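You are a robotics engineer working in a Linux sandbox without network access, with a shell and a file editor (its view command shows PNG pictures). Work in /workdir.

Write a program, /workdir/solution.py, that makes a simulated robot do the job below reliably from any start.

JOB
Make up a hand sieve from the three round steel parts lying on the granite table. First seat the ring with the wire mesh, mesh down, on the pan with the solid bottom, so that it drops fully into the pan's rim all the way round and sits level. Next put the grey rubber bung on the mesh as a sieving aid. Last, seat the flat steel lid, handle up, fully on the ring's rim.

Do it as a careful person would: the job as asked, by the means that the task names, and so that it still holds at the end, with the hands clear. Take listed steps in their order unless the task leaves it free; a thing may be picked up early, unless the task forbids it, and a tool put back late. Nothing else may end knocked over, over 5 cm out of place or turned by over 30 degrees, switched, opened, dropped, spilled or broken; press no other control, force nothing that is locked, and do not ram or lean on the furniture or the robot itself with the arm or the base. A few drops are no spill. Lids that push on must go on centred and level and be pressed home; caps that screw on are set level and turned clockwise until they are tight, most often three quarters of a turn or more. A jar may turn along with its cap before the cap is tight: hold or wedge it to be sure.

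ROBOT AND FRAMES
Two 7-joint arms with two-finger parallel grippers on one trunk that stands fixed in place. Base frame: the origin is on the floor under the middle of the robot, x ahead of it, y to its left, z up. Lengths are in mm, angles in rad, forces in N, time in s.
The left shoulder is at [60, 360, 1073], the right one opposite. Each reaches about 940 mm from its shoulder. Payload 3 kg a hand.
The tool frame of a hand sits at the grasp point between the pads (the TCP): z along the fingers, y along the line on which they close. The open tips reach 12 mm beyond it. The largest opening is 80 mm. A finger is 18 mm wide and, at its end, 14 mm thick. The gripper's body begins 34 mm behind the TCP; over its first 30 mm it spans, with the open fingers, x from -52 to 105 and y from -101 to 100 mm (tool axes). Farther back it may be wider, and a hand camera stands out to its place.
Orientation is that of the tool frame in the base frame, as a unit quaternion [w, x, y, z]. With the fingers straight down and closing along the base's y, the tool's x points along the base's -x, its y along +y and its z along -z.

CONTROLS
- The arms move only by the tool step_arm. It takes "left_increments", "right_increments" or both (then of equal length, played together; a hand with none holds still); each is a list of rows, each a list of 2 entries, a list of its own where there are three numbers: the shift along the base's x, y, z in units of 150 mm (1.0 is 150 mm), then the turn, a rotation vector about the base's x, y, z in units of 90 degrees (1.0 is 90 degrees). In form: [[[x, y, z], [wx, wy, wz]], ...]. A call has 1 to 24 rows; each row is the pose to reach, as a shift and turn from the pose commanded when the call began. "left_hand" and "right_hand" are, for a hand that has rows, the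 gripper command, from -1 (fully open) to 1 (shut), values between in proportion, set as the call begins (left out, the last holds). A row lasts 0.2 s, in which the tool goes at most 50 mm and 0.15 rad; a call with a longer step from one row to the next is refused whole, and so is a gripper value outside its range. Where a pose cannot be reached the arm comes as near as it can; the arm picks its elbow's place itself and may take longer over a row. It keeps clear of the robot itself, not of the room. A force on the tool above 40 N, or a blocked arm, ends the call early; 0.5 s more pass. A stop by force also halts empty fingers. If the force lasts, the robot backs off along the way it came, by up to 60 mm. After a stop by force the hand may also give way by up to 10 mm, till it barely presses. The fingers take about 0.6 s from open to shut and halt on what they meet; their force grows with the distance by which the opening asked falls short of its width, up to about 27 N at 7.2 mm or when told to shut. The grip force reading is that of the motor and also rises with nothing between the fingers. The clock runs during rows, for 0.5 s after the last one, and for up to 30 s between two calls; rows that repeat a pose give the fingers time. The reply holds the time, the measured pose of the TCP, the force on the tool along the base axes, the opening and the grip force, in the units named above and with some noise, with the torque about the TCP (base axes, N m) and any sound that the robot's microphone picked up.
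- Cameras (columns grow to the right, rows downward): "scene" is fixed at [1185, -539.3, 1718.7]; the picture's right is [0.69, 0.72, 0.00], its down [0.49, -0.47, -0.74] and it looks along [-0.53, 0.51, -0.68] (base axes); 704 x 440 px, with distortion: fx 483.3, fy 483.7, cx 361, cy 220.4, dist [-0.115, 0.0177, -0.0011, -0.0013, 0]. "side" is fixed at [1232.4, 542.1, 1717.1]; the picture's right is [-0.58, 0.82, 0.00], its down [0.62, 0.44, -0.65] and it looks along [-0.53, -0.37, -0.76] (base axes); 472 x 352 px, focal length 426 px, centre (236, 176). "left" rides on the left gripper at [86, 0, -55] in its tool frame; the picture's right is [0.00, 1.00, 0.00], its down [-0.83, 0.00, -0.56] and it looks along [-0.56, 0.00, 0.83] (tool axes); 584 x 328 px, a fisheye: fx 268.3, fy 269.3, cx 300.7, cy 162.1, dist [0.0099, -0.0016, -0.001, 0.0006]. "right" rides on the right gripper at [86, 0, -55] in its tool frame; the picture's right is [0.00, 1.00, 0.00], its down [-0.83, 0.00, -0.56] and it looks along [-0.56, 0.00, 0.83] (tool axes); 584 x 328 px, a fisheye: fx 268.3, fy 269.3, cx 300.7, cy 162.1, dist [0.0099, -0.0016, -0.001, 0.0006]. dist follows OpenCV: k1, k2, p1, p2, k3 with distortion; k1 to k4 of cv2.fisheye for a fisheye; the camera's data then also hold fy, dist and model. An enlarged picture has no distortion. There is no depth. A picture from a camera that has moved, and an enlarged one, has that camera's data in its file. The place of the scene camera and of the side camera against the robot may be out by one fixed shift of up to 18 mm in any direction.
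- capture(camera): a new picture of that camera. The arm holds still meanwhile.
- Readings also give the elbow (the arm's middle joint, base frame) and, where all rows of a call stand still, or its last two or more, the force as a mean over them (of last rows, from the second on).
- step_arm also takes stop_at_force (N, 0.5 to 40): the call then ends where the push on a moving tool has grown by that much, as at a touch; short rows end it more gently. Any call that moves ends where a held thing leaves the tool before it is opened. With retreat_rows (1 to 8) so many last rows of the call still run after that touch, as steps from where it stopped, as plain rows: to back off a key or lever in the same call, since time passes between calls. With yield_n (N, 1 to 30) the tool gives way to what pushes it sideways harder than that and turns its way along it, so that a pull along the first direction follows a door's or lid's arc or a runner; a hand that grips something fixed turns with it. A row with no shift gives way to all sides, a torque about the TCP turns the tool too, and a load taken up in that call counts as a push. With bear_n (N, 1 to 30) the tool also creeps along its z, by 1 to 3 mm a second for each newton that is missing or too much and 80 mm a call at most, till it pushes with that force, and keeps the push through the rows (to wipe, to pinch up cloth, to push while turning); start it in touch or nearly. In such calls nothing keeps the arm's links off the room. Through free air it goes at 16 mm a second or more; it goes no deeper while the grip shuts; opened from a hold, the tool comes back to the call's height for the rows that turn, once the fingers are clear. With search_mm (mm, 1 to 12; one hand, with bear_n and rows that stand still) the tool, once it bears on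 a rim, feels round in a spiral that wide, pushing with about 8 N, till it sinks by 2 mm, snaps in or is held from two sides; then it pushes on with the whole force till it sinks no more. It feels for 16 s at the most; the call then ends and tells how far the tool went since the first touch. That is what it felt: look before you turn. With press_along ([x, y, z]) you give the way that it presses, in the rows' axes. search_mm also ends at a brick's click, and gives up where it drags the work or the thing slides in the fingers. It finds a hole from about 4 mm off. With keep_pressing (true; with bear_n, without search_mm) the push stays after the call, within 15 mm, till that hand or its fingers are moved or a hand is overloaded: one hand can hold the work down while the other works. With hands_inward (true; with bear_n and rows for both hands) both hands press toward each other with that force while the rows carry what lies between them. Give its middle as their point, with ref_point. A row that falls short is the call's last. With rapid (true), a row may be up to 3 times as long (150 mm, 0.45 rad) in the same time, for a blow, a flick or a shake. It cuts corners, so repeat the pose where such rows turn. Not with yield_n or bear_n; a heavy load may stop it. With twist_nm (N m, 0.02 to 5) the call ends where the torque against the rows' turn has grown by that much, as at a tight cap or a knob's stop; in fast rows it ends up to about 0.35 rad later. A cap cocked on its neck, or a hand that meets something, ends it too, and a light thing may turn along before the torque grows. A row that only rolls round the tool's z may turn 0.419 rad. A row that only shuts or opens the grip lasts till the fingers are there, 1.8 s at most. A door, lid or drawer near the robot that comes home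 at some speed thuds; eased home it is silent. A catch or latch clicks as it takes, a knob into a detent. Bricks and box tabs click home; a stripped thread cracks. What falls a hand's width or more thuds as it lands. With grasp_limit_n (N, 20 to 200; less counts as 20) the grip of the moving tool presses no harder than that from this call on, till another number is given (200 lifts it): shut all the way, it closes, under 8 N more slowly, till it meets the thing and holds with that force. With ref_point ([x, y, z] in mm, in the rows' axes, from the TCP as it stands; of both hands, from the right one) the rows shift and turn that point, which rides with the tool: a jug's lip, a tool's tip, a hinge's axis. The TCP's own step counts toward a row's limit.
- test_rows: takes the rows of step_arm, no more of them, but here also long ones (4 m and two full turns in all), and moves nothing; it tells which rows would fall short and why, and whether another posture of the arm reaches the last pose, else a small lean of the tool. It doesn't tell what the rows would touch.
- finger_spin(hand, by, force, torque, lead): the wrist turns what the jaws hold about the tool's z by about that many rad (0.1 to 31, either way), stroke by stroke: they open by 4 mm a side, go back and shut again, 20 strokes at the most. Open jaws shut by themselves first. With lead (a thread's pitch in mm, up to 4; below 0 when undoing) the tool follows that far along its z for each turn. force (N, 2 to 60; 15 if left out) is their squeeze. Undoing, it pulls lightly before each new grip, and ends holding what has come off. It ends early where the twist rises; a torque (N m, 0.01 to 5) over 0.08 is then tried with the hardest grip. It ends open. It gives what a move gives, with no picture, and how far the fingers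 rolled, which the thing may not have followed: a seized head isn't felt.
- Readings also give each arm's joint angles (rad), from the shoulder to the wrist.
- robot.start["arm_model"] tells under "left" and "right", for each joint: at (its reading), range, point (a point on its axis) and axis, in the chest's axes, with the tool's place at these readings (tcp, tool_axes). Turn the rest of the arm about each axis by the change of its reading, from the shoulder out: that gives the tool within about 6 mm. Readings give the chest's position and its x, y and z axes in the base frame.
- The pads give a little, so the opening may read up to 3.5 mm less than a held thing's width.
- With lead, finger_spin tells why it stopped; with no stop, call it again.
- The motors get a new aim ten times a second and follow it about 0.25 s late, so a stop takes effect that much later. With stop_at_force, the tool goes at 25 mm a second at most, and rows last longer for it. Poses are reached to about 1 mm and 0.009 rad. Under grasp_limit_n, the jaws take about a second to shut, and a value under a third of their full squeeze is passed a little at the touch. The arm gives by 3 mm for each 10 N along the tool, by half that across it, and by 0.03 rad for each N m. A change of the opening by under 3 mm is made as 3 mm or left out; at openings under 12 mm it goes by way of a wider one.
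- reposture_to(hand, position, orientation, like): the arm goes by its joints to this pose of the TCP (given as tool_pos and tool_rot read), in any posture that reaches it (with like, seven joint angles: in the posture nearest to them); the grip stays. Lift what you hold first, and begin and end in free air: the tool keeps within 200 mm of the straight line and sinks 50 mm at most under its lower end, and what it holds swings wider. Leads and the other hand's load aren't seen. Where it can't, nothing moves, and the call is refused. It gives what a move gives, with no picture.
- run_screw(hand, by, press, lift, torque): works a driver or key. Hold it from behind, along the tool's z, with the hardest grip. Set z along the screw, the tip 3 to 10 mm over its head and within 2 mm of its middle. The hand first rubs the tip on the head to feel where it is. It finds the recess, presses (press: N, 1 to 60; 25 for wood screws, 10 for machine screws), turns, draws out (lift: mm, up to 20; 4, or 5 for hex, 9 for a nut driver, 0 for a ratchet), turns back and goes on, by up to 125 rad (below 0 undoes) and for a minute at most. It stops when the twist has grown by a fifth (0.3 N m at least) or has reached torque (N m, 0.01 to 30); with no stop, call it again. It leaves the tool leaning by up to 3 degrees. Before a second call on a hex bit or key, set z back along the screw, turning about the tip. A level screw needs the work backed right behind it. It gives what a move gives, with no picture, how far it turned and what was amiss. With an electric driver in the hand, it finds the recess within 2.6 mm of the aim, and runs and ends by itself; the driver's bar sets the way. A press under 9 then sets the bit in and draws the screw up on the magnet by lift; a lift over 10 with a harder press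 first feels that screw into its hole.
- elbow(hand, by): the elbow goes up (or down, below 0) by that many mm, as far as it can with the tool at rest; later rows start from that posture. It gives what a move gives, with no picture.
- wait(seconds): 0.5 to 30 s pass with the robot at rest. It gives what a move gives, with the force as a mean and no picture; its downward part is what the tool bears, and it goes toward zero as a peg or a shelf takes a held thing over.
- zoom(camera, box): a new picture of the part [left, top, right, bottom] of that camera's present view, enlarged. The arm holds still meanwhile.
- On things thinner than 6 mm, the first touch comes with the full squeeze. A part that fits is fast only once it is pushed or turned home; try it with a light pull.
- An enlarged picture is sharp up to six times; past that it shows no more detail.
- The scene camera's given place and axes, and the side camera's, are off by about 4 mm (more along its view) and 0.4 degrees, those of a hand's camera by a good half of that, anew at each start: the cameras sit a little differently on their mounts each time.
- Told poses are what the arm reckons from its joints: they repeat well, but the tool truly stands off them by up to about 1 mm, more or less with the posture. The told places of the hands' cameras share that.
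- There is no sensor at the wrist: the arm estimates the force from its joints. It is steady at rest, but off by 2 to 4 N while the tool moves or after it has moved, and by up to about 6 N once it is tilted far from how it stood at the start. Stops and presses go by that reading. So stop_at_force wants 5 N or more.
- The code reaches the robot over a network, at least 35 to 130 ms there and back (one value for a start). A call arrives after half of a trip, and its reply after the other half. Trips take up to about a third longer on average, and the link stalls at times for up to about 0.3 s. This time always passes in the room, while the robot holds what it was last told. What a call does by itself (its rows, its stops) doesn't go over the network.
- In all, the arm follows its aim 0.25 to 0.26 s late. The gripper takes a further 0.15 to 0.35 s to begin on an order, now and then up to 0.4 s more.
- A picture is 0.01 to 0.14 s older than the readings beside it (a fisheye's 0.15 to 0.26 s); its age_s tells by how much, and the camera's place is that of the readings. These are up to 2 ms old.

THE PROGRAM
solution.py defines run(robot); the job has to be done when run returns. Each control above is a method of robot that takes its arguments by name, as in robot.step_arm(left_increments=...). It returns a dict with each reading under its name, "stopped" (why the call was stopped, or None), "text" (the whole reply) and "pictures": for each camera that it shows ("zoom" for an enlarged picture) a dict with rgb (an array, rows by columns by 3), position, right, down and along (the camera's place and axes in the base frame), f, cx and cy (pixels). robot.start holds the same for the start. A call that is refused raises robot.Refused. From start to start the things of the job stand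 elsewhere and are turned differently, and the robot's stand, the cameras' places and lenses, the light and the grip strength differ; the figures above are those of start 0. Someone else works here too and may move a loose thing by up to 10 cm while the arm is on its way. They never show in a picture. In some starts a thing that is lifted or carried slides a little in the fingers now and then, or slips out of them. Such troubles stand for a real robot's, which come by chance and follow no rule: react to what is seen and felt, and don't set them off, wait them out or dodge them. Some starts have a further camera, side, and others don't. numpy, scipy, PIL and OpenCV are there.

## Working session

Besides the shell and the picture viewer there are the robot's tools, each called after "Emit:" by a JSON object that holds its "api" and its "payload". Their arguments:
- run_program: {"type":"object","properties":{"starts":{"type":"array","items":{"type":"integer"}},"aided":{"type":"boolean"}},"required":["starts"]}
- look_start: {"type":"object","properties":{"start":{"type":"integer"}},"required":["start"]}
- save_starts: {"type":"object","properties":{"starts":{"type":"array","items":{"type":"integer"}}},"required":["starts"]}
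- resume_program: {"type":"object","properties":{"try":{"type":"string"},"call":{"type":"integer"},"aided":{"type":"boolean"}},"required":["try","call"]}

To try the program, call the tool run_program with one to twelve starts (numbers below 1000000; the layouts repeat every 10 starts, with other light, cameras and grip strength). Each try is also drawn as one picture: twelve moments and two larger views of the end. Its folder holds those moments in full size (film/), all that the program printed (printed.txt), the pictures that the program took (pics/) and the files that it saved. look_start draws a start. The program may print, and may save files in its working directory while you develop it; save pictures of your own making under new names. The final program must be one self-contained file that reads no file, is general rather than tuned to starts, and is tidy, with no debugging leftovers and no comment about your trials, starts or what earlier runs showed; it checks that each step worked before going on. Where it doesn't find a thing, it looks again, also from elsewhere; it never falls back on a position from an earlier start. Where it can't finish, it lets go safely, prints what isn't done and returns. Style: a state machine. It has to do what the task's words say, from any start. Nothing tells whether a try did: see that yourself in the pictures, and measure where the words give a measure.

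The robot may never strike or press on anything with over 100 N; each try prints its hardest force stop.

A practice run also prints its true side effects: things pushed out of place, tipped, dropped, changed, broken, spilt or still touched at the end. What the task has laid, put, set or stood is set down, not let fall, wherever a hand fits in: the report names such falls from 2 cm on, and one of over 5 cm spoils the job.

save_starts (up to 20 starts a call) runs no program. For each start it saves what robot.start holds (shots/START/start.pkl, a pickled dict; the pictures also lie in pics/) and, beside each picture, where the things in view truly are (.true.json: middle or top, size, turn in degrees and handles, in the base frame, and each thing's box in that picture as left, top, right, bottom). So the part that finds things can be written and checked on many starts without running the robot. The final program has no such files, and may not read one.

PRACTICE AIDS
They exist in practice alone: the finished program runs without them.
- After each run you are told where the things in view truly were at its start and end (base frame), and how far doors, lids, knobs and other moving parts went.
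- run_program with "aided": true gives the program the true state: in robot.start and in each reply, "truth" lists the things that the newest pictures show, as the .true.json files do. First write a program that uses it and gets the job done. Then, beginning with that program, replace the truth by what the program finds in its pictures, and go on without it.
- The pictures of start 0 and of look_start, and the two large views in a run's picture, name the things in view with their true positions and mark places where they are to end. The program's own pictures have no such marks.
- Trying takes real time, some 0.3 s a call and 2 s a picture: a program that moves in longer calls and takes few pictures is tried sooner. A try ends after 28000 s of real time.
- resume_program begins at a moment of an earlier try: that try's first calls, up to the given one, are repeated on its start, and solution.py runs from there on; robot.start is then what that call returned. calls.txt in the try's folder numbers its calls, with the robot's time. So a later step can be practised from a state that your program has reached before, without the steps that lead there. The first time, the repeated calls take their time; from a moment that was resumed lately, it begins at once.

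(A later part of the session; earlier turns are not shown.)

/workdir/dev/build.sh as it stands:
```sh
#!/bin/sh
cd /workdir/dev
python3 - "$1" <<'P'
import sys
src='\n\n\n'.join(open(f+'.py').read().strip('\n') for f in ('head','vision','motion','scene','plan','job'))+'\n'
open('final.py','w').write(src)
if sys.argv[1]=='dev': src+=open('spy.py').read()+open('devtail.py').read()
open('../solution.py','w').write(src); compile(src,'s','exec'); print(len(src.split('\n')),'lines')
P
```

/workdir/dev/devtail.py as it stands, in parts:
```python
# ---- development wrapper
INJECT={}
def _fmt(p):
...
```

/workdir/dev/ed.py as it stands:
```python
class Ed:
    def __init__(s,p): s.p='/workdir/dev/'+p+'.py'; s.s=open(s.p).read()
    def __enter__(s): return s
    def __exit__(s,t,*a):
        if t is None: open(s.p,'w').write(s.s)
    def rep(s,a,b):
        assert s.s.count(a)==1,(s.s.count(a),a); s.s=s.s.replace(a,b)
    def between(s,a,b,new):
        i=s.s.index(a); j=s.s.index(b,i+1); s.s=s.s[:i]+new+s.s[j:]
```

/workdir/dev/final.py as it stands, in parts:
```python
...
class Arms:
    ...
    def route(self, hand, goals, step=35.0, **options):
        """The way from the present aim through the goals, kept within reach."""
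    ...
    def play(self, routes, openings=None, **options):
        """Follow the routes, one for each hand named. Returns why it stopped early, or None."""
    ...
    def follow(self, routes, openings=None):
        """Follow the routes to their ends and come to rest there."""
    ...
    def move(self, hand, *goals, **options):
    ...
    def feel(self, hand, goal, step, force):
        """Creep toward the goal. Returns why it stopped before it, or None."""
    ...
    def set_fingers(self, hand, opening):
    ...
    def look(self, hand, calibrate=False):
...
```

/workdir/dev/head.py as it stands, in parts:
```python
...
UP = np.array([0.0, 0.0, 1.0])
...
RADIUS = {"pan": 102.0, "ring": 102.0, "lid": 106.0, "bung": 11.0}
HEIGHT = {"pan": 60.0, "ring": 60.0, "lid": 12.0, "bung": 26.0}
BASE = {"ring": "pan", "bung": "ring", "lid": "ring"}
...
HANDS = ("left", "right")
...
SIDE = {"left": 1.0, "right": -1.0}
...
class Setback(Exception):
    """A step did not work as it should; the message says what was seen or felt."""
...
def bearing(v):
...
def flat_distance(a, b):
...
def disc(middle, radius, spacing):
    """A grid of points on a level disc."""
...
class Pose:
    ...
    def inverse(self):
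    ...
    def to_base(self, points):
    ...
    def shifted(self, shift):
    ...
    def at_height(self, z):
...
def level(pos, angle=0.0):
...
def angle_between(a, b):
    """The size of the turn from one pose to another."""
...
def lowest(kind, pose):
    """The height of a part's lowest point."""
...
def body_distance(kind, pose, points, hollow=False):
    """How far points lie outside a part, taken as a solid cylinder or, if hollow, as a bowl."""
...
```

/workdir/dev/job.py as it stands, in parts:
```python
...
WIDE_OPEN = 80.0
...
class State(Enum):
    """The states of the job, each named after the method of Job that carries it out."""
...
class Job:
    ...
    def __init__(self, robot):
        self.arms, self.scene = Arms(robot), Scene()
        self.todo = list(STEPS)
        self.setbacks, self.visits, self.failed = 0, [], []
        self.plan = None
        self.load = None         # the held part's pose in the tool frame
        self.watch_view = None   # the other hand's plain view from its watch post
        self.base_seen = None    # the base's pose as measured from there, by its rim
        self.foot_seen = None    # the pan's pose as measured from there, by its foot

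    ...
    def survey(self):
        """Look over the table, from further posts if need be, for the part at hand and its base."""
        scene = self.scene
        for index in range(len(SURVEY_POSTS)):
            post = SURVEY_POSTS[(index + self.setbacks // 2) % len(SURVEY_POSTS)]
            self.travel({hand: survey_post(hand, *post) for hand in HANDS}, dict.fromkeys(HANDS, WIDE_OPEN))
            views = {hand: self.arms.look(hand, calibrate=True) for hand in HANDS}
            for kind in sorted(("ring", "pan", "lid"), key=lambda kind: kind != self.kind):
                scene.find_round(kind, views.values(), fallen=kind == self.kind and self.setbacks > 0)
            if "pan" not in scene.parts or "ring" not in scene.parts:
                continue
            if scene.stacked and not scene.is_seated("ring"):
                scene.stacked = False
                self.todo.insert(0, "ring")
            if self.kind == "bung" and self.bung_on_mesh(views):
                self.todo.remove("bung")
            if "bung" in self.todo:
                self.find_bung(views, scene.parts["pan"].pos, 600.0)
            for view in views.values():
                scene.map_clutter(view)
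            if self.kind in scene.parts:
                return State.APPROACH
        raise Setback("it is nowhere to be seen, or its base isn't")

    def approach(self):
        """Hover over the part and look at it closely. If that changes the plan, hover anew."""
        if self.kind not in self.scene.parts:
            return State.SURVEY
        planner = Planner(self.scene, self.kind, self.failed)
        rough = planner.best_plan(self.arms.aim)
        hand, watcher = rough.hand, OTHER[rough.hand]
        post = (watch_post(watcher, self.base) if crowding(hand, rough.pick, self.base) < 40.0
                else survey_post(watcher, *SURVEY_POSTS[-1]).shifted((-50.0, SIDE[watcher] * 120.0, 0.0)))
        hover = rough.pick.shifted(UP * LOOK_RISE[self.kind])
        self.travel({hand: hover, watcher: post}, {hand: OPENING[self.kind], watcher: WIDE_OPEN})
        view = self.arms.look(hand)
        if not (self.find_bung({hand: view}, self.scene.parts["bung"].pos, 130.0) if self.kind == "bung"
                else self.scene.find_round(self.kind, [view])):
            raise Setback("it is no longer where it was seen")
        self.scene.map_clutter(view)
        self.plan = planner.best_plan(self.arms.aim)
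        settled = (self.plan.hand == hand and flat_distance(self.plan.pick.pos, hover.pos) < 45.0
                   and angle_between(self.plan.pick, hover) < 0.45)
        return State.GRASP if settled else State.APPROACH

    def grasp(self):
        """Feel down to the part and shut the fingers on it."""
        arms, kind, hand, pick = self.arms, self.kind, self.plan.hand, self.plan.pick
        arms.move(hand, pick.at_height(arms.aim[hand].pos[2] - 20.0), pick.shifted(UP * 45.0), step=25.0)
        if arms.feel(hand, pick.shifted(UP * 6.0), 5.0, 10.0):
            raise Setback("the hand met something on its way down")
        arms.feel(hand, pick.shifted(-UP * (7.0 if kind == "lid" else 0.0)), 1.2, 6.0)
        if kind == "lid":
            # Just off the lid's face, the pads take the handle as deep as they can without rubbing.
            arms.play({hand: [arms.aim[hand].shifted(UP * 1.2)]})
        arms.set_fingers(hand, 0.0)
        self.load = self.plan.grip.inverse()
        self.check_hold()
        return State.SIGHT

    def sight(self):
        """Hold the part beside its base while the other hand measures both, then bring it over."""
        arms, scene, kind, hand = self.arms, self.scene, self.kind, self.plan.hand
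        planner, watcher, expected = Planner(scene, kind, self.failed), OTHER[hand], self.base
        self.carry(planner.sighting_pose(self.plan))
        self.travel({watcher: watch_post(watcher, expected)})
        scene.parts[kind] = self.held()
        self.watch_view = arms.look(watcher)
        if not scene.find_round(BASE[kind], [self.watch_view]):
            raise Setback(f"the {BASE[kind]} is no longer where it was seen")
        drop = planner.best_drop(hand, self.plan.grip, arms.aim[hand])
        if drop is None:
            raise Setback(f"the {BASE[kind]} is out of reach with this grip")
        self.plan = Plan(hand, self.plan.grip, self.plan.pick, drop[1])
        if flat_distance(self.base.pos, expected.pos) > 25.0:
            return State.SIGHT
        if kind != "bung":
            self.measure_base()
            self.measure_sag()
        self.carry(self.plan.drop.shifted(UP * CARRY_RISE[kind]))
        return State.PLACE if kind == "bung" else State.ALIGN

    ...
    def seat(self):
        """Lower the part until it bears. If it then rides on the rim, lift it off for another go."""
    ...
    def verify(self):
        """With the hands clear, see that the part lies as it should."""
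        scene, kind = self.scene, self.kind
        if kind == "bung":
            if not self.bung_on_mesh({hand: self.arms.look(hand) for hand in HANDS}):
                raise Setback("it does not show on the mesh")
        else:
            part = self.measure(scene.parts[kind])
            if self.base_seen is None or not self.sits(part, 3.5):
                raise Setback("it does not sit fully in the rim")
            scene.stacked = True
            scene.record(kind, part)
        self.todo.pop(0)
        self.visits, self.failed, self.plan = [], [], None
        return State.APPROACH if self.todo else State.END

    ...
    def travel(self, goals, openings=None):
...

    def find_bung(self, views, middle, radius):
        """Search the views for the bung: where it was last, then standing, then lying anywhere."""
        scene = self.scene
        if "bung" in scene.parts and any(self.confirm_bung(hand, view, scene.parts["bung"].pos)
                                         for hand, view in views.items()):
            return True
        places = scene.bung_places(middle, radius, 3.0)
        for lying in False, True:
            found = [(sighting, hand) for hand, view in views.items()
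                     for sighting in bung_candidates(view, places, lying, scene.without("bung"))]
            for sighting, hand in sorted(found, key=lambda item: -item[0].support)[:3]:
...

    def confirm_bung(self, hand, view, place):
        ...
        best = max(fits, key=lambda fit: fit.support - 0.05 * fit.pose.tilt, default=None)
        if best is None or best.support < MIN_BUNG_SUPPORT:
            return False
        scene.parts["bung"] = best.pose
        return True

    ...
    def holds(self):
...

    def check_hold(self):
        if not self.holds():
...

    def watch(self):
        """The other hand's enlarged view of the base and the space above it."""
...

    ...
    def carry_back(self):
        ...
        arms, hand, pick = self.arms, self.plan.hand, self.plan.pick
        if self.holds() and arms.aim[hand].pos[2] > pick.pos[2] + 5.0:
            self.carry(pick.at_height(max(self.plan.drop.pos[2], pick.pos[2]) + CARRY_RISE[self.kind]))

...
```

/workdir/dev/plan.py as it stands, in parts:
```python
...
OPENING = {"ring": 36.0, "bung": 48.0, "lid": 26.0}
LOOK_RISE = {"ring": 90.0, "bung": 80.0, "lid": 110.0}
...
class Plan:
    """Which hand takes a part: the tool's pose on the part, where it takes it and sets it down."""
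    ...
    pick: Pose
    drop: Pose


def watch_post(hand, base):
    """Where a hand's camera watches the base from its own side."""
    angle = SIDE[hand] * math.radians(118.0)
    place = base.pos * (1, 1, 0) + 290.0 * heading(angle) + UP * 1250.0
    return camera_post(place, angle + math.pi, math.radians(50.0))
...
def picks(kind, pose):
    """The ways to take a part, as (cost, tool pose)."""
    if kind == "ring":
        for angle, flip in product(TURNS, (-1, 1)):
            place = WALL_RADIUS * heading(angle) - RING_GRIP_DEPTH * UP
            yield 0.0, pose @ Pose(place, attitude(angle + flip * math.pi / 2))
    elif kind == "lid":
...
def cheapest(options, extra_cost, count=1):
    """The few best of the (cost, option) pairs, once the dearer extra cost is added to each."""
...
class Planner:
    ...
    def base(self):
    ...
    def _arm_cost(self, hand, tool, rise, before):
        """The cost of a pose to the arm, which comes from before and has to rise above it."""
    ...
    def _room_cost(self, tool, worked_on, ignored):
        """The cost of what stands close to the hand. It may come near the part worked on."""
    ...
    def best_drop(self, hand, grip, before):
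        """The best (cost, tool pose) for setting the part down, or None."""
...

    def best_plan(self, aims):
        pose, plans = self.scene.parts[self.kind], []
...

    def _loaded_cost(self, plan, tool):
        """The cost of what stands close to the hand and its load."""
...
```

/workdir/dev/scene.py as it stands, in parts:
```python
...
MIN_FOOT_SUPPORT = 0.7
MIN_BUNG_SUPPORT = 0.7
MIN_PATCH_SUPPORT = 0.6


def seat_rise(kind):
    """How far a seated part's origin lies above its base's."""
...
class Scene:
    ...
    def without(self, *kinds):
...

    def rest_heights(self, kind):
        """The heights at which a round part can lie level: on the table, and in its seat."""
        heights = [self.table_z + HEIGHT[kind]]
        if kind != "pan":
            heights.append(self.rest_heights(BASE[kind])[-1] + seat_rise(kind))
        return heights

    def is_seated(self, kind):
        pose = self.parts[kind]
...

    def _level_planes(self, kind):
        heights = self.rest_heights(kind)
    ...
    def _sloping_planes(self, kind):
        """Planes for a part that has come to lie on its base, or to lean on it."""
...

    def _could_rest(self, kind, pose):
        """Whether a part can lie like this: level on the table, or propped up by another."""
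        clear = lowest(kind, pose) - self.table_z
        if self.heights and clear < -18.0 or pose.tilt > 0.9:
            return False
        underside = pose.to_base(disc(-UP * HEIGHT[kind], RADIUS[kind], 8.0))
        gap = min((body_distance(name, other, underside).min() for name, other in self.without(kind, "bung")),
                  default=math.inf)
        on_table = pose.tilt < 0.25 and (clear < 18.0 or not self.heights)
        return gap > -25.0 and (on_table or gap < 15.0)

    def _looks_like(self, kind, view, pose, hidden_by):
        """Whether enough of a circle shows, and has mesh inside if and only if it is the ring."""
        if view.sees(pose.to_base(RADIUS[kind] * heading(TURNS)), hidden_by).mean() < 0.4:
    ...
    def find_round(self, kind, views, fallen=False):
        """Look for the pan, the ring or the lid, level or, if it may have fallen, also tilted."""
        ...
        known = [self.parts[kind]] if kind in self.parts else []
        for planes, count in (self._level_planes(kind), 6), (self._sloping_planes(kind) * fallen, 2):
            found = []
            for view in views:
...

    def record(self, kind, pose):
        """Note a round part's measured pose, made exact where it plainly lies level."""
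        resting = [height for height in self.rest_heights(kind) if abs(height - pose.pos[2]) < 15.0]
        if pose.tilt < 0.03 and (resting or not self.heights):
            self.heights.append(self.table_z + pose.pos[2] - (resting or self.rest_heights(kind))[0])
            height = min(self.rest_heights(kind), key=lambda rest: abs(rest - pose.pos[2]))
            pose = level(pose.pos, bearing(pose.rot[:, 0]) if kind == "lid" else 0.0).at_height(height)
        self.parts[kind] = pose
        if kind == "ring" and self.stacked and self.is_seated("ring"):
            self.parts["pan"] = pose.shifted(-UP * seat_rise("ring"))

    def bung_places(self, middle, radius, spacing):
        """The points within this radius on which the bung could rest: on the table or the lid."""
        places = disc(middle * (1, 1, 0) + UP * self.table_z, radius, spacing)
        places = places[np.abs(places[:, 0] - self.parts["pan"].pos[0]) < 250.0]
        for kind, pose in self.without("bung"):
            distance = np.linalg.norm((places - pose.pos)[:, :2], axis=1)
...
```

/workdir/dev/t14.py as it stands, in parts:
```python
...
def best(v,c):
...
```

```bash
cd /workdir/dev; python3 - <<'E'
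from ed import Ed
with Ed('scene') as e:
    e.rep("MIN_BUNG_SUPPORT = 0.7\n","MIN_BUNG_SUPPORT = 0.7\nMIN_KNOWN_BUNG_SUPPORT = 0.5\n")
    e.between("    def rest_heights","    def _level_planes",'''    def rest_heights(self, kind):
        """The heights at which a round part can lie level: on the table, and in its seat."""
        heights = [self.table_z + HEIGHT[kind]]
        if kind != "pan":
            heights.append(self.rest_heights(BASE[kind])[-1] + seat_rise(kind))
        return heights

''')
    e.between("    def _could_rest","    def _looks_like",'''    def _could_rest(self, kind, pose):
        """Whether a part can lie like this: level on the table, or propped up by another."""
        clear, others = lowest(kind, pose) - self.table_z, self.without(kind, "bung")
        middle = pose.to_base(-UP * HEIGHT[kind] / 2)
        if (self.heights and clear < -18.0 or pose.tilt > 0.9
                or any(body_distance(*other, middle) < -15.0 for other in others)):
            return False
        underside = pose.to_base(disc(-UP * HEIGHT[kind], RADIUS[kind], 8.0))
        gap = min((body_distance(*other, underside).min() for other in others), default=math.inf)
        on_table = pose.tilt < 0.25 and (clear < 18.0 or not self.heights)
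        return gap > -25.0 and (on_table or gap < 15.0)

''')
    e.rep("""        for planes, count in (self._level_planes(kind), 6), (self._sloping_planes(kind) * fallen, 2):
""","""        sloping = self._sloping_planes(kind) if fallen else []
        for planes, count in (self._level_planes(kind), 6), (sloping, 2):
""")
    e.between("    def record","    def bung_places",'''    def record(self, kind, pose):
        """Note a round part's measured pose, made exact where it lies level as it should."""
        seated = kind == "ring" and self.stacked
        rest = -1 if seated else 0
        excess = pose.pos[2] - self.rest_heights(kind)[rest]
        if pose.tilt < 0.03 and (abs(excess) < 15.0 or not self.heights):
            self.heights.append(self.table_z + excess)
            pose = level(pose.pos, bearing(pose.rot[:, 0]) if kind == "lid" else 0.0)
            pose = pose.at_height(self.rest_heights(kind)[rest])
            if seated:
                self.parts["pan"] = pose.shifted(-UP * seat_rise(kind))
        elif seated:
            self.stacked = False
        self.parts[kind] = pose

''')
with Ed('plan') as e:
    e.rep('''    drop: Pose

''','''    drop: Pose

    def resembles(self, hand, pick):
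        return (hand == self.hand and flat_distance(pick.pos, self.pick.pos) < 45.0
                and angle_between(pick, self.pick) < 0.45)

''')
    e.between("    def best_plan","    def _loaded_cost",'''    def best_plan(self, aims, begun=None):
        """The cheapest plan. One that is already begun is not given up for a small gain."""
        pose, plans = self.scene.parts[self.kind], []
        for hand in HANDS:
            options = [(cost + self._arm_cost(hand, tool, 30.0, aims[hand])
                        + (2.0 if begun and not begun.resembles(hand, tool) else 0.0), tool)
                       for cost, tool in picks(self.kind, pose)]
            for cost, pick in cheapest(options, lambda tool: self._room_cost(tool, [self.kind], []),
                                       count=4 if self.kind == "bung" else 24):
                grip = pose.inverse() @ pick
                if drop := self.best_drop(hand, grip, pick):
                    crossing = max(0.0, SIDE[hand] * (self.base.pos[1] - pose.pos[1])) / 50.0
                    plans.append((cost + drop[0] + crossing, Plan(hand, grip, pick, drop[1])))
        if not plans:
            raise Setback("no hand has the reach and the room to take it to its place")
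        return min(plans, key=lambda pair: pair[0])[1]

''')
with Ed('job') as e:
    e.rep('''            if scene.stacked and not scene.is_seated("ring"):
                scene.stacked = False
                self.todo.insert(0, "ring")
''','''            if not scene.stacked and "ring" not in self.todo:
                self.todo.insert(0, "ring")
''')
    e.between("        hover = rough.pick.shifted","        view = self.arms.look(hand)",'''        hover = self.off_part(rough.pick, LOOK_RISE[self.kind])
        self.travel({hand: hover, watcher: post}, {hand: OPENING[self.kind], watcher: WIDE_OPEN})
''')
    e.between("        self.plan = planner.best_plan(self.arms.aim)\n","        self.load = self.plan.grip.inverse()",'''        self.plan = planner.best_plan(self.arms.aim, rough)
        return State.GRASP if rough.resembles(self.plan.hand, self.plan.pick) else State.APPROACH

    def grasp(self):
        """Feel down to the part and shut the fingers on it."""
        arms, kind, hand, pick = self.arms, self.kind, self.plan.hand, self.plan.pick
        above = [self.off_part(pick, rise) for rise in (LOOK_RISE[kind] - 20.0, 45.0)]
        arms.follow({hand: arms.route(hand, above, step=25.0)})
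        if arms.feel(hand, self.off_part(pick, 6.0), 5.0, 10.0):
            raise Setback("the hand met something on its way down")
        arms.feel(hand, self.off_part(pick, -7.0 if kind == "lid" else 0.0), 1.2, 6.0)
        if kind == "lid":
            # Just off the lid's face, the pads take the handle as deep as they can without rubbing.
            arms.play({hand: [self.off_part(arms.aim[hand], 1.2)]})
        arms.set_fingers(hand, 0.0)
        self.grip_width = arms.opening(hand)
''')
    e.rep("        arms.follow({hand: arms.route(hand, above, step=25.0)})\n","        arms.move(hand, *above, step=25.0)\n")
    e.rep("""        self.load = None         # the held part's pose in the tool frame
""","""        self.load = None         # the held part's pose in the tool frame
        self.grip_width = 0.0    # how far apart the fingers stood when they took it
""")
    e.rep('''        if not scene.find_round(BASE[kind], [self.watch_view]):
            raise Setback(f"the {BASE[kind]} is no longer where it was seen")
''','''        if not scene.find_round(BASE[kind], [self.watch_view]):
            raise Setback(f"the {BASE[kind]} is no longer where it was seen")
        if kind != "ring" and not scene.stacked:
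            raise Setback("the ring no longer sits in the pan")
''')
    e.rep('''            scene.stacked = True
            scene.record(kind, part)
''','''            if kind == "ring":
                scene.stacked = True
                scene.record(kind, level(part.pos))
''')
    e.rep('''    def find_bung(self''','''    def off_part(self, tool, distance):
        """This tool pose, drawn back from the part along the way by which the fingers come in."""
        way = UP if self.kind == "bung" else self.scene.parts[self.kind].axis
        return tool.shifted(distance * way)

    def find_bung(self''')
    e.rep('''        if best is None or best.support < MIN_BUNG_SUPPORT:
            return False
''','''        if best is None:
            return False
        known = "bung" in scene.parts and flat_distance(best.pose.pos, scene.parts["bung"].pos) < 7.0
        if best.support < (MIN_KNOWN_BUNG_SUPPORT if known else MIN_BUNG_SUPPORT):
            return False
''')
    e.between("    def check_hold","    def watch(",'''    def holds_firmly(self):
        """A ring that has slid down to its bead, which is thicker than its wall, is about to fall."""
        widened = self.arms.opening(self.plan.hand) - self.grip_width
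        return self.holds() and (self.kind != "ring" or widened < 1.2)

    def check_hold(self):
        if not self.holds_firmly():
            opening = self.arms.opening(self.plan.hand)
            raise Setback(f"the fingers stand {opening:.1f} mm apart and have no firm hold of it")

''')
    e.rep("        if self.holds() and arms.aim[hand].pos[2] > pick","        if self.holds_firmly() and arms.aim[hand].pos[2] > pick")
E
sh build.sh dev; grep -n "is_seated" *.py | grep -v final
```

```text
1543 lines
```

```bash
cd /workdir; sed -i 's/^INJECT={}/INJECT={"lid":(0.15,1.0),"bung":(0.1,1.0)}/' solution.py
```

```text
(no output)
```

Emit:
{"api": "run_program", "payload": {"starts": [21,28,25,20,36,33], "aided": true}}

```text
start 21: the program ran to its end; ended at 203 s after 122 calls; force stops 0; side effects: none; picture: runs/020_start21/film.png
truly, at the start (base frame, mm): test sieve middle [750.0, 388.0, 900.0], turned 52.0 degrees; pan sieve rim top [754.0, 18.0, 922.0], turned 84.0 degrees; rubber bung middle [784.0, -171.0, 883.0], turned -138.0 degrees; sieve lid middle [770.0, -320.0, 886.0], turned 180.0 degrees; 850 micron sieve rim top [750.0, 388.0, 922.0], turned -32.0 degrees; receiver pan middle [754.0, 18.0, 900.0], turned 104.0 degrees
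truly, at the end (base frame, mm): test sieve middle [755.0, 17.0, 952.0], turned 25.0 degrees; pan sieve rim top [754.0, 18.0, 922.0], turned 84.0 degrees; rubber bung middle [826.0, -25.0, 944.0], turned 57.0 degrees; sieve lid middle [755.0, 16.0, 990.0], turned 0.0 degrees; 850 micron sieve rim top [755.0, 17.0, 974.0], turned -59.0 degrees; screw cap middle [938.0, -120.0, 965.0], turned -97.0 degrees; receiver pan middle [754.0, 18.0, 900.0], turned 104.0 degrees; centrifuge tube middle [945.0, 197.0, 934.0], turned -87.0 degrees; centrifuge tube middle [945.0, 239.0, 934.0], turned -92.0 degrees; measuring cylinder middle [935.0, -240.0, 970.0], turned -86.0 degrees; centrifuge tube middle [945.0, 281.0, 934.0], turned -98.0 degrees; sample jar middle [938.0, -120.0, 920.0], turned -97.0 degrees; centrifuge tube middle [945.0, 323.0, 934.0], turned -93.0 degrees; tube rack middle [945.0, 260.0, 900.0], turned -90.0 degrees
truly, parts that move: blue pedestal top drawer slides from 0 (shut) to 400 (open) mm: 0 at the start, 0 to 0 on the way, 0 at the end; centrifuge timer knob turns from 0 (shut) to 120 (open) degrees: 0 at the start, 0 to 0 on the way, 0 at the end; centrifuge speed knob turns from 0 (shut) to 210 (open) degrees: 0 at the start, 0 to 0 on the way, 0 at the end; centrifuge start button slides from 0 (shut) to 2 (open) mm: -0 at the start, -0 to -0 on the way, -0 at the end; blue pedestal second drawer slides from 0 (shut) to 400 (open) mm: 0 at the start, 0 to 0 on the way, 0 at the end; sieve shaker power switch turns from -7 (shut) to 7 (open) degrees: -7 at the start, -7 to -7 on the way, -7 at the end; sieve shaker amplitude knob turns from 0 (shut) to 180 (open) degrees: 0 at the start, 0 to 0 on the way, 0 at the end; sieve shaker timer knob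 turns from 0 (shut) to 240 (open) degrees: 0 at the start, 0 to 0 on the way, 0 at the end
Setback with the bung (sight): injected drop at 0.29
Setback with the lid (sight): injected drop at 0.69
The hand sieve is made up.

start 28: the program ran to its end; ended at 142 s after 88 calls; force stops 0; side effects: spare bung was dropped, not set down; rubber bung was let fall 8 cm into its place; picture: runs/020_start28/film.png
truly, at the start (base frame, mm): test sieve middle [701.0, 257.0, 900.0], turned 97.0 degrees; pan sieve rim top [720.0, 20.0, 922.0], turned 160.0 degrees; rubber bung middle [694.0, -165.0, 883.0], turned -79.0 degrees; sieve lid middle [720.0, -320.0, 886.0], turned 180.0 degrees; 850 micron sieve rim top [701.0, 257.0, 922.0], turned 13.0 degrees; centrifuge tube middle [895.0, 281.0, 934.0], turned -98.0 degrees; centrifuge tube middle [895.0, 323.0, 934.0], turned -93.0 degrees; centrifuge tube middle [895.0, 239.0, 934.0], turned -92.0 degrees; centrifuge tube middle [895.0, 197.0, 934.0], turned -87.0 degrees; receiver pan middle [720.0, 20.0, 900.0], turned 180.0 degrees; tube rack middle [895.0, 260.0, 900.0], turned -90.0 degrees; screw cap middle [888.0, -120.0, 965.0], turned -97.0 degrees
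truly, at the end (base frame, mm): test sieve middle [720.0, 23.0, 952.0], turned 61.0 degrees; pan sieve rim top [720.0, 21.0, 922.0], turned 160.0 degrees; rubber bung middle [713.0, -15.0, 944.0], turned 4.0 degrees; sieve lid middle [720.0, 23.0, 990.0], turned -15.0 degrees; 850 micron sieve rim top [720.0, 23.0, 974.0], turned -23.0 degrees; screw cap middle [888.0, -120.0, 965.0], turned -97.0 degrees; receiver pan middle [720.0, 21.0, 900.0], turned -180.0 degrees; centrifuge tube middle [895.0, 197.0, 934.0], turned -87.0 degrees; centrifuge tube middle [895.0, 239.0, 934.0], turned -92.0 degrees; measuring cylinder middle [885.0, -240.0, 970.0], turned -86.0 degrees; centrifuge tube middle [895.0, 281.0, 934.0], turned -98.0 degrees; sample jar middle [888.0, -120.0, 920.0], turned -97.0 degrees; centrifuge tube middle [895.0, 323.0, 934.0], turned -93.0 degrees; tube rack middle [895.0, 260.0, 900.0], turned -90.0 degrees; measuring cylinder middle [970.0, -195.0, 970.0], turned -95.0 degrees; lab spoon middle [870.0, 44.0, 872.0], turned -92.0 degrees
truly, parts that move: blue pedestal top drawer slides from 0 (shut) to 400 (open) mm: 0 at the start, 0 to 0 on the way, 0 at the end; centrifuge speed knob turns from 0 (shut) to 210 (open) degrees: 0 at the start, 0 to 0 on the way, 0 at the end; centrifuge timer knob turns from 0 (shut) to 120 (open) degrees: 0 at the start, 0 to 0 on the way, 0 at the end; blue pedestal second drawer slides from 0 (shut) to 400 (open) mm: 0 at the start, 0 to 0 on the way, 0 at the end; sieve shaker power switch turns from -7 (shut) to 7 (open) degrees: -7 at the start, -7 to -7 on the way, -7 at the end; sieve shaker amplitude knob turns from 0 (shut) to 180 (open) degrees: 0 at the start, 0 to 0 on the way, 0 at the end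; sieve shaker timer knob turns from 0 (shut) to 240 (open) degrees: 0 at the start, 0 to 0 on the way, 0 at the end; tapped density tester on button slides from 0 (shut) to 2 (open) mm: -0 at the start, -0 to -0 on the way, -0 at the end
Setback with the bung (sight): injected drop at 0.55
Setback with the lid (sight): injected drop at 0.17
The hand sieve is made up.

start 25: the program ran to its end; ended at 141 s after 92 calls; force stops 0; side effects: spare bung was dropped, not set down; rubber bung was let fall 8 cm into its place; picture: runs/020_start25/film.png
truly, at the start (base frame, mm): test sieve middle [648.0, 383.0, 900.0], turned -29.0 degrees; pan sieve rim top [664.0, 86.0, 922.0], turned -97.0 degrees; rubber bung middle [726.0, -114.0, 883.0], turned -47.0 degrees; sieve lid middle [647.0, -343.0, 886.0], turned -1.0 degrees; 850 micron sieve rim top [648.0, 383.0, 922.0], turned -113.0 degrees; screw cap middle [838.0, -120.0, 965.0], turned -97.0 degrees; measuring cylinder middle [835.0, -240.0, 970.0], turned -86.0 degrees; sample jar middle [838.0, -120.0, 920.0], turned -97.0 degrees; receiver pan middle [664.0, 86.0, 900.0], turned -77.0 degrees; measuring cylinder middle [920.0, -195.0, 970.0], turned -95.0 degrees; lab spoon middle [820.0, 44.0, 872.0], turned -92.0 degrees; sieve shaker amplitude knob middle [989.0, -78.0, 972.0], turned to 0.0 degrees (shut 0.0, open 180.0)
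truly, at the end (base frame, mm): test sieve middle [664.0, 89.0, 952.0], turned -67.0 degrees; pan sieve rim top [664.0, 87.0, 922.0], turned -97.0 degrees; rubber bung middle [669.0, 16.0, 944.0], turned 35.0 degrees; sieve lid middle [664.0, 88.0, 990.0], turned 60.0 degrees; 850 micron sieve rim top [664.0, 89.0, 974.0], turned -151.0 degrees; screw cap middle [838.0, -120.0, 965.0], turned -97.0 degrees; receiver pan middle [664.0, 87.0, 900.0], turned -77.0 degrees; centrifuge tube middle [845.0, 239.0, 934.0], turned -92.0 degrees; centrifuge tube middle [845.0, 281.0, 934.0], turned -98.0 degrees; centrifuge tube middle [845.0, 197.0, 934.0], turned -87.0 degrees; centrifuge tube middle [845.0, 323.0, 934.0], turned -93.0 degrees; sample jar middle [838.0, -120.0, 920.0], turned -97.0 degrees; measuring cylinder middle [835.0, -240.0, 970.0], turned -86.0 degrees; tube rack middle [845.0, 260.0, 900.0], turned -90.0 degrees; lab spoon middle [820.0, 44.0, 872.0], turned -92.0 degrees
truly, parts that move: sieve shaker amplitude knob turns from 0 (shut) to 180 (open) degrees: 0 at the start, 0 to 0 on the way, 0 at the end; blue pedestal top drawer slides from 0 (shut) to 400 (open) mm: 0 at the start, 0 to 0 on the way, 0 at the end; centrifuge timer knob turns from 0 (shut) to 120 (open) degrees: 0 at the start, 0 to 0 on the way, 0 at the end; centrifuge speed knob turns from 0 (shut) to 210 (open) degrees: 0 at the start, 0 to 0 on the way, 0 at the end; centrifuge start button slides from 0 (shut) to 2 (open) mm: -0 at the start, -0 to -0 on the way, -0 at the end; blue pedestal second drawer slides from 0 (shut) to 400 (open) mm: 0 at the start, 0 to 0 on the way, 0 at the end; sieve shaker power switch turns from -7 (shut) to 7 (open) degrees: -7 at the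 start, -7 to -7 on the way, -7 at the end; sieve shaker timer knob turns from 0 (shut) to 240 (open) degrees: 0 at the start, 0 to 0 on the way, 0 at the end
Setback with the bung (sight): injected drop at 0.29
Setback with the lid (sight): injected drop at 0.15
The hand sieve is made up.

start 20: the program ran to its end; ended at 208 s after 127 calls; force stops 0; side effects: spare bung was dropped, not set down; rubber bung was let fall 7 cm into its place; picture: runs/020_start20/film.png
truly, at the start (base frame, mm): test sieve middle [724.0, 441.0, 900.0], turned 1.0 degrees; pan sieve rim top [777.0, 91.0, 922.0], turned 143.0 degrees; rubber bung middle [673.0, -115.0, 883.0], turned -97.0 degrees; sieve lid middle [728.0, -375.0, 886.0], turned -168.0 degrees; 850 micron sieve rim top [724.0, 441.0, 922.0], turned -83.0 degrees; receiver pan middle [777.0, 91.0, 900.0], turned 163.0 degrees
truly, at the end (base frame, mm): test sieve middle [781.0, 91.0, 952.0], turned -3.0 degrees; pan sieve rim top [781.0, 91.0, 922.0], turned 145.0 degrees; rubber bung middle [775.0, 90.0, 944.0], turned -21.0 degrees; sieve lid middle [782.0, 91.0, 990.0], turned -90.0 degrees; 850 micron sieve rim top [781.0, 91.0, 974.0], turned -87.0 degrees; screw cap middle [938.0, -120.0, 965.0], turned -97.0 degrees; centrifuge tube middle [945.0, 281.0, 934.0], turned -98.0 degrees; centrifuge tube middle [945.0, 239.0, 934.0], turned -92.0 degrees; centrifuge tube middle [945.0, 323.0, 934.0], turned -93.0 degrees; centrifuge tube middle [945.0, 197.0, 934.0], turned -87.0 degrees; receiver pan middle [781.0, 91.0, 900.0], turned 165.0 degrees; sample jar middle [938.0, -120.0, 920.0], turned -97.0 degrees; measuring cylinder middle [935.0, -240.0, 970.0], turned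 -86.0 degrees; tube rack middle [945.0, 260.0, 900.0], turned -90.0 degrees; lab spoon middle [920.0, 45.0, 872.0], turned -92.0 degrees; measuring cylinder middle [1020.0, -195.0, 970.0], turned -95.0 degrees
truly, parts that move: blue pedestal top drawer slides from 0 (shut) to 400 (open) mm: 0 at the start, 0 to 0 on the way, 0 at the end; centrifuge start button slides from 0 (shut) to 2 (open) mm: -0 at the start, -0 to -0 on the way, -0 at the end; centrifuge timer knob turns from 0 (shut) to 120 (open) degrees: 0 at the start, 0 to 0 on the way, 0 at the end; blue pedestal second drawer slides from 0 (shut) to 400 (open) mm: 0 at the start, 0 to 0 on the way, 0 at the end; sieve shaker power switch turns from -7 (shut) to 7 (open) degrees: -7 at the start, -7 to -7 on the way, -7 at the end; centrifuge speed knob turns from 0 (shut) to 210 (open) degrees: 0 at the start, 0 to 0 on the way, 0 at the end; sieve shaker timer knob turns from 0 (shut) to 240 (open) degrees: 0 at the start, 0 to 0 on the way, 0 at the end
Setback with the bung (sight): injected drop at 0.93
Setback with the lid (sight): injected drop at 0.52
Setback with the lid (approach): it is no longer where it was seen
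Setback with the ring (approach): it is no longer where it was seen
The hand sieve is made up.

start 36: the program ran to its end; ended at 145 s after 89 calls; force stops 0; side effects: spare bung was dropped, not set down; rubber bung was let fall 7 cm into its place; picture: runs/020_start36/film.png
truly, at the start (base frame, mm): test sieve middle [740.0, 274.0, 900.0], turned 90.0 degrees; pan sieve rim top [758.0, 41.0, 922.0], turned 160.0 degrees; rubber bung middle [847.0, -120.0, 883.0], turned -18.0 degrees; sieve lid middle [739.0, -317.0, 886.0], turned -24.0 degrees; 850 micron sieve rim top [740.0, 274.0, 922.0], turned 6.0 degrees; screw cap middle [938.0, -120.0, 965.0], turned -97.0 degrees; receiver pan middle [758.0, 41.0, 900.0], turned -180.0 degrees; measuring cylinder middle [935.0, -240.0, 970.0], turned -86.0 degrees; sample jar middle [938.0, -120.0, 920.0], turned -97.0 degrees
truly, at the end (base frame, mm): test sieve middle [758.0, 44.0, 952.0], turned 77.0 degrees; pan sieve rim top [758.0, 41.0, 922.0], turned 160.0 degrees; rubber bung middle [757.0, 5.0, 947.0], turned 139.0 degrees; sieve lid middle [758.0, 44.0, 990.0], turned -1.0 degrees; 850 micron sieve rim top [758.0, 44.0, 974.0], turned -7.0 degrees; screw cap middle [938.0, -120.0, 965.0], turned -97.0 degrees; receiver pan middle [758.0, 41.0, 900.0], turned -180.0 degrees; centrifuge tube middle [945.0, 197.0, 934.0], turned -87.0 degrees; centrifuge tube middle [945.0, 239.0, 934.0], turned -92.0 degrees; centrifuge tube middle [945.0, 281.0, 934.0], turned -98.0 degrees; measuring cylinder middle [935.0, -240.0, 970.0], turned -86.0 degrees; sample jar middle [938.0, -120.0, 920.0], turned -97.0 degrees; centrifuge tube middle [945.0, 323.0, 934.0], turned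 -93.0 degrees; tube rack middle [945.0, 260.0, 900.0], turned -90.0 degrees
truly, parts that move: blue pedestal top drawer slides from 0 (shut) to 400 (open) mm: 0 at the start, 0 to 0 on the way, 0 at the end; centrifuge speed knob turns from 0 (shut) to 210 (open) degrees: 0 at the start, 0 to 0 on the way, 0 at the end; centrifuge timer knob turns from 0 (shut) to 120 (open) degrees: 0 at the start, 0 to 0 on the way, 0 at the end; blue pedestal second drawer slides from 0 (shut) to 400 (open) mm: 0 at the start, 0 to 0 on the way, 0 at the end; sieve shaker power switch turns from -7 (shut) to 7 (open) degrees: -7 at the start, -7 to -7 on the way, -7 at the end; sieve shaker amplitude knob turns from 0 (shut) to 180 (open) degrees: 0 at the start, 0 to 0 on the way, 0 at the end; sieve shaker timer knob turns from 0 (shut) to 240 (open) degrees: 0 at the start, 0 to 0 on the way, 0 at the end
Setback with the bung (sight): injected drop at 0.37
Setback with the lid (sight): injected drop at 0.43
The hand sieve is made up.

start 33: the program ran to its end; ended at 357 s after 197 calls; force stops 0; side effects: spare bung was dropped, not set down; rubber bung was let fall 7 cm into its place; picture: runs/020_start33/film.png
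truly, at the start (base frame, mm): test sieve middle [744.0, 403.0, 900.0], turned 25.0 degrees; pan sieve rim top [767.0, 52.0, 922.0], turned -19.0 degrees; rubber bung middle [720.0, -173.0, 883.0], turned -26.0 degrees; sieve lid middle [722.0, -416.0, 886.0], turned 92.0 degrees; 850 micron sieve rim top [744.0, 403.0, 922.0], turned -59.0 degrees
truly, at the end (base frame, mm): test sieve middle [766.0, 57.0, 952.0], turned -1.0 degrees; pan sieve rim top [767.0, 55.0, 922.0], turned -19.0 degrees; rubber bung middle [725.0, 26.0, 947.0], turned -8.0 degrees; sieve lid middle [767.0, 57.0, 990.0], turned -16.0 degrees; 850 micron sieve rim top [766.0, 57.0, 974.0], turned -85.0 degrees; screw cap middle [938.0, -120.0, 965.0], turned -97.0 degrees; centrifuge tube middle [945.0, 239.0, 934.0], turned -92.0 degrees; receiver pan middle [767.0, 55.0, 900.0], turned 1.0 degrees; centrifuge tube middle [945.0, 197.0, 934.0], turned -87.0 degrees; centrifuge tube middle [945.0, 281.0, 934.0], turned -98.0 degrees; centrifuge tube middle [945.0, 323.0, 934.0], turned -93.0 degrees; measuring cylinder middle [935.0, -240.0, 970.0], turned -86.0 degrees; sample jar middle [938.0, -120.0, 920.0], turned -97.0 degrees; tube rack middle [945.0, 260.0, 900.0], turned -90.0 degrees; lab spoon middle [920.0, 44.0, 872.0], turned -92.0 degrees
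truly, parts that move: blue pedestal top drawer slides from 0 (shut) to 400 (open) mm: 0 at the start, 0 to 0 on the way, 0 at the end; centrifuge timer knob turns from 0 (shut) to 120 (open) degrees: 0 at the start, 0 to 0 on the way, 0 at the end; centrifuge start button slides from 0 (shut) to 2 (open) mm: -0 at the start, -0 to -0 on the way, -0 at the end; blue pedestal second drawer slides from 0 (shut) to 400 (open) mm: 0 at the start, 0 to 0 on the way, 0 at the end; centrifuge power switch turns from -7 (shut) to 7 (open) degrees: -7 at the start, -7 to -7 on the way, -7 at the end; centrifuge speed knob turns from 0 (shut) to 210 (open) degrees: 0 at the start, 0 to 0 on the way, 0 at the end; sieve shaker power switch turns from -7 (shut) to 7 (open) degrees: -7 at the start, -7 to -7 on the way, -7 at the end; sieve shaker amplitude knob turns from 0 (shut) to 180 (open) degrees: 0 at the start, 0 to 0 on the way, 0 at the end
Setback with the ring (sight): stopped in row 7 (left hand): the held thing left the tool; the commanded pose is now the measured one
Setback with the bung (sight): injected drop at 0.93
Setback with the lid (sight): it does not show where it should be
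Setback with the lid (sight): injected drop at 0.44
Setback with the lid (align): repeated corrections did not settle it
Setback with the lid (sight): stopped in row 10 (right hand): the held thing left the tool; the commanded pose is now the measured one
The hand sieve is made up.
```

```bash
cd /workdir; python3 dev/sm.py 20; grep -n -A45 "SETBACK injected drop at 0.52" runs/020_start20/log.txt | cut -c1-200
```

```text
020_start20 
   ring: SURVEY<0.95> ap gr si<0.96|0.4,0.1> al(6.4,44.4) al(0.1,11.9) se(0.7,1.7) re ve(1.0,1.1) 
   bung: ap<0.93> gr si [injected drop at 0.93] RECOVER SURVEY(p0.29)(p0.81) 
   lid: ap gr si<0.96|0.8,2.6> [injected drop at 0.52] RECOVER SURVEY ap [it is no longer where it was seen] RECOVER SURVEY 
   ring: ap [it is no longer where it was seen] RECOVER SURVEY ap gr si<0.89|0.5,-0.1> al(6.6,41.1) al(4.2,11.8) al(0.4,12.7) se(0.4,1.2) re ve(0.6,0.3) 
   lid: ap gr si<0.97|0.4,-0.6> al(0.9,44.0) al(0.3,14.1) se(1.1,1.1) re ve(0.9,1.2)
020_start21 
   ring: SURVEY<0.91> ap gr si<0.94|0.5,-0.1> al(6.5,42.9) al(0.6,12.9) se(0.4,1.7) re ve(0.8,0.7) 
   bung: ap<0.91> gr si [injected drop at 0.29] RECOVER SURVEY(p0.35)(p0.24)<0.46><0.36><0.45><0.40><0.31><0.53>(p0.00)(p0.00)<0.38><0.45><0.29><0.40><0.46><0.36>(p0.31)(p0.34)<0.42><0.61><0.64><0.34><0.61><0.66>(p0.81) 
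   lid: ap gr si<0.91|0.3,0.5> [injected drop at 0.69] RECOVER SURVEY ap gr si<0.96|-0.9,0.5> al(2.9,44.8) al(0.6,12.7) se(0.1,1.1) re ve(0.3,0.9)
020_start25 
   ring: SURVEY<0.94> ap gr si<0.90|-0.1,-0.3> al(13.1,42.2) al(0.6,43.5) al(1.7,12.4) al(1.0,14.2) se(0.8,0.8) re ve(1.2,-0.3) 
   bung: ap<0.64> gr si [injected drop at 0.29] RECOVER SURVEY(p0.65) 
   lid: ap gr si<0.96|0.3,0.3> [injected drop at 0.15] RECOVER SURVEY ap gr si<0.95|-0.4,-0.1> al(3.9,44.2) al(0.8,12.9) se(0.5,0.9) re ve(0.7,0.9)
020_start28 
   ring: SURVEY<0.94> ap gr si<0.90|-0.0,-0.1> al(7.5,43.2) al(0.9,12.6) se(1.1,1.1) re ve(0.9,1.0) 
   bung: ap<0.95> gr si [injected drop at 0.55] RECOVER SURVEY(p0.78) 
   lid: ap gr si<0.98|0.4,0.7> [injected drop at 0.17] RECOVER SURVEY ap gr si<0.93|-0.4,0.1> al(3.0,43.6) al(0.3,13.3) se(0.3,1.1) re ve(0.2,0.9)
020_start33 
   ring: SURVEY<0.93> ap gr si(lost) [stopped in row 7 (left hand): the held thing left the tool; th] RECOVER SURVEY<0.92> ap gr si<0.91|0.1,-0.1> al(3.8,42.7) al(0.6,13.5) se<0.88|0.4,0.4>(1.0,1.5) re ve<0.89|0.4,0.2>(1.2,0.9) 
   bung: ap<0.95> gr si [injected drop at 0.93] RECOVER SURVEY(p0.00)(p0.00)<0.38><0.53><0.39><0.25><0.31><0.37>(p0.32)(p0.93) 
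   lid: ap gr si<0.48|-5.8,-22.1> [it does not show where it should be] RECOVER SURVEY ap gr si<0.96|8.0,-2.0> [injected drop at 0.44] RECOVER SURVEY ap gr si<0.95|-11.2,3.4> al(0.9,77.4) al(13.6,44.2) al(14.0,43.1) al(14.0,43.0) al(14.3,43.8) al(15.2,44.0) al(15.2,43.9) al(14.3,43.3) al(14.7,42.9) al(14.7,42.9) RECOVER SURVEY ap gr si(lost) [stopped in row 10 (right hand): the held thing left the tool; ] RECOVER SURVEY ap gr si<0.98|3.6,-1.0> al(1.2,45.9) al(0.6,43.0) al(0.3,13.2) se(0.6,0.8) re ve(0.5,0.9)
020_start36 
   ring: SURVEY<0.94> ap gr si<0.93|-0.2,-0.4> al(6.3,42.7) al(0.6,13.9) se(1.6,0.5) re ve(0.6,0.4) 
   bung: ap<0.88> gr si [injected drop at 0.37] RECOVER SURVEY(p0.94) 
   lid: ap gr si<0.96|-0.2,-0.2> [injected drop at 0.43] RECOVER SURVEY ap gr si<0.99|-2.2,0.2> al(1.9,45.3) al(0.3,13.8) se(0.3,0.8) re ve(0.3,0.4)
112:SETBACK injected drop at 0.52
113-#61 capture scene pic23 setback sieve[778, 92, 952]t0 bung[770, 94, 944]t95 lid[741, -75, 944]t40 pan[777, 91, 900]t0
114-== lid.recover
115-#62 t100.3 right n4 [691.9, -56.3, 1042.0] [0.051, -0.704, 0.706, 0.052] F[1.9, -0.4, 1.1] w25.8 g0.1 q1.513,-1.185 
116-#63 t101.9 right n5 [691.7, -56.6, 1102.1] [0.051, -0.704, 0.706, 0.052] F[2.0, 0.3, 1.1] w25.8 g0.0 q1.401,-1.168 
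117-== lid.survey
118-#64 t106.0 left n18 [664.5, 392.2, 1175.6] [-0.114, 0.196, 0.974, 0.023] F[0.8, 0.7, -0.4] w79.8 g0.0 q1.365,-0.407 
119-#64 t106.0 right n18 [664.5, -392.6, 1175.5] [-0.119, -0.196, 0.973, -0.025] F[1.2, 1.0, 1.7] w80.0 g0.1 q1.354,-0.45 
120-#65 capture left pic24 lid.survey sieve[778, 92, 952]t0 bung[770, 94, 944]t95 lid[741, -75, 944]t40 pan[777, 91, 900]t0
121-   mount [-1.1  0.2  0.6] 0.95
122-#66 capture right pic25 lid.survey sieve[778, 92, 952]t0 bung[770, 94, 944]t95 lid[741, -75, 944]t40 pan[777, 91, 900]t0
123-   mount [ 0.7 -0.2  3.1] 1.00
124-   scene z870.0 ring(777.9,88.4,982.0|0.0,0.0) pan(777.9,88.4,930.0|0.0,0.0) bung(770.8,100.4,945.9|0.0,0.0) lid(737.8,-78.2,950.5|-18.0,-29.8)
125-== lid.approach
126-#67 t114.8 left n24 [687.6, 257.6, 1220.4] [0.122, 0.509, 0.849, -0.076] F[-0.4, -0.3, 0.8] w79.8 g0.1 q1.567,-1.025 
127-#67 t114.8 right n24 [637.5, -109.9, 1044.8] [-0.265, 0.694, -0.669, -0.013] F[1.6, -0.2, 1.1] w25.8 g0.1 q2.168,-1.651 
128-#68 t115.6 left n1 [687.5, 257.6, 1220.4] [0.122, 0.509, 0.849, -0.076] F[-0.6, -0.3, 0.9] w79.8 g0.0 q1.567,-1.025 
129-#68 t115.6 right n1 [637.5, -110.1, 1044.8] [-0.265, 0.694, -0.669, -0.013] F[1.5, -0.1, 1.1] w25.8 g0.1 q2.168,-1.649 
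130-#69 capture right pic26 lid.approach sieve[778, 92, 952]t0 bung[770, 94, 944]t95 lid[741, -75, 944]t40 pan[777, 91, 900]t0
131-SETBACK it is no longer where it was seen
132-#70 capture scene pic27 setback sieve[778, 92, 952]t0 bung[770, 94, 944]t95 lid[741, -75, 944]t40 pan[777, 91, 900]t0
133-== lid.recover
134-== lid.survey
135-#71 t121.3 left n24 [664.9, 391.9, 1175.5] [-0.113, 0.198, 0.973, 0.023] F[0.6, 0.4, -0.5] w79.8 g0.0 q1.367,-0.41 
136-#71 t121.3 right n24 [663.9, -393.1, 1175.7] [-0.12, -0.199, 0.972, -0.025] F[1.3, 0.9, 1.9] w79.6 g0.1 q1.354,-0.468 
137-#72 t122.1 left n1 [665.1, 392.0, 1175.4] [-0.113, 0.198, 0.973, 0.023] F[0.8, 0.4, -0.5] w79.8 g0.0 q1.367,-0.41 
138-#72 t122.1 right n1 [664.1, -392.7, 1175.6] [-0.12, -0.2, 0.972, -0.026] F[1.6, 1.1, 1.9] w79.6 g0.0 q1.354,-0.468 
139-#73 capture left pic28 lid.survey sieve[778, 92, 952]t0 bung[770, 94, 944]t95 lid[741, -75, 944]t40 pan[777, 91, 900]t0
140-   mount [-0.8  0.3  0.6] 0.95
141-#74 capture right pic29 lid.survey sieve[778, 92, 952]t0 bung[770, 94, 944]t95 lid[741, -75, 944]t40 pan[777, 91, 900]t0
142-   mount [0.7 0.  2.8] 1.00
143-   scene z870.0 ring(794.6,217.7,925.9|-3.8,-1.2) pan(777.9,88.4,930.0|0.0,0.0) bung(770.8,100.4,945.9|0.0,0.0) lid(736.2,-84.3,958.0|-18.5,-28.1)
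144-== ring.approach
145-#75 t130.3 left n21 [740.3, 301.4, 993.7] [0.038, -0.259, 0.965, 0.004] F[0.8, -0.1, 1.5] w36.1 g0.1 q1.674,0.641 
146-#75 t130.3 right n21 [687.2, -81.2, 1220.6] [0.119, -0.509, 0.849, 0.072] F[1.2, 0.3, 1.6] w79.6 g0.0 q1.381,-0.74 
147-#76 capture left pic30 ring.approach sieve[778, 92, 952]t0 bung[770, 94, 944]t95 lid[741, -75, 944]t40 pan[777, 91, 900]t0
148-SETBACK it is no longer where it was seen
149-#77 capture scene pic31 setback sieve[778, 92, 952]t0 bung[770, 94, 944]t95 lid[741, -75, 944]t40 pan[777, 91, 900]t0
150-== ring.recover
151-== ring.survey
152-#78 t135.0 left n19 [669.1, 206.2, 1163.5] [-0.215, 0.0, 0.977, 0.001] F[1.9, -1.3, 0.3] w79.6 g0.1 q0.853,0.274 
153-#78 t135.0 right n19 [669.5, -206.0, 1163.4] [-0.221, -0.002, 0.975, -0.001] F[0.7, 0.4, 0.9] w79.6 g0.0 q0.805,0.208 
154-#79 capture left pic32 ring.survey sieve[778, 92, 952]t0 bung[770, 94, 944]t95 lid[741, -75, 944]t40 pan[777, 91, 900]t0
155-   mount [-0.8  0.3  0.9] 0.99
156-#80 capture right pic33 ring.survey sieve[778, 92, 952]t0 bung[770, 94, 944]t95 lid[741, -75, 944]t40 pan[777, 91, 900]t0
157-   mount [ 0.8 -0.2  2.8] 0.96
```

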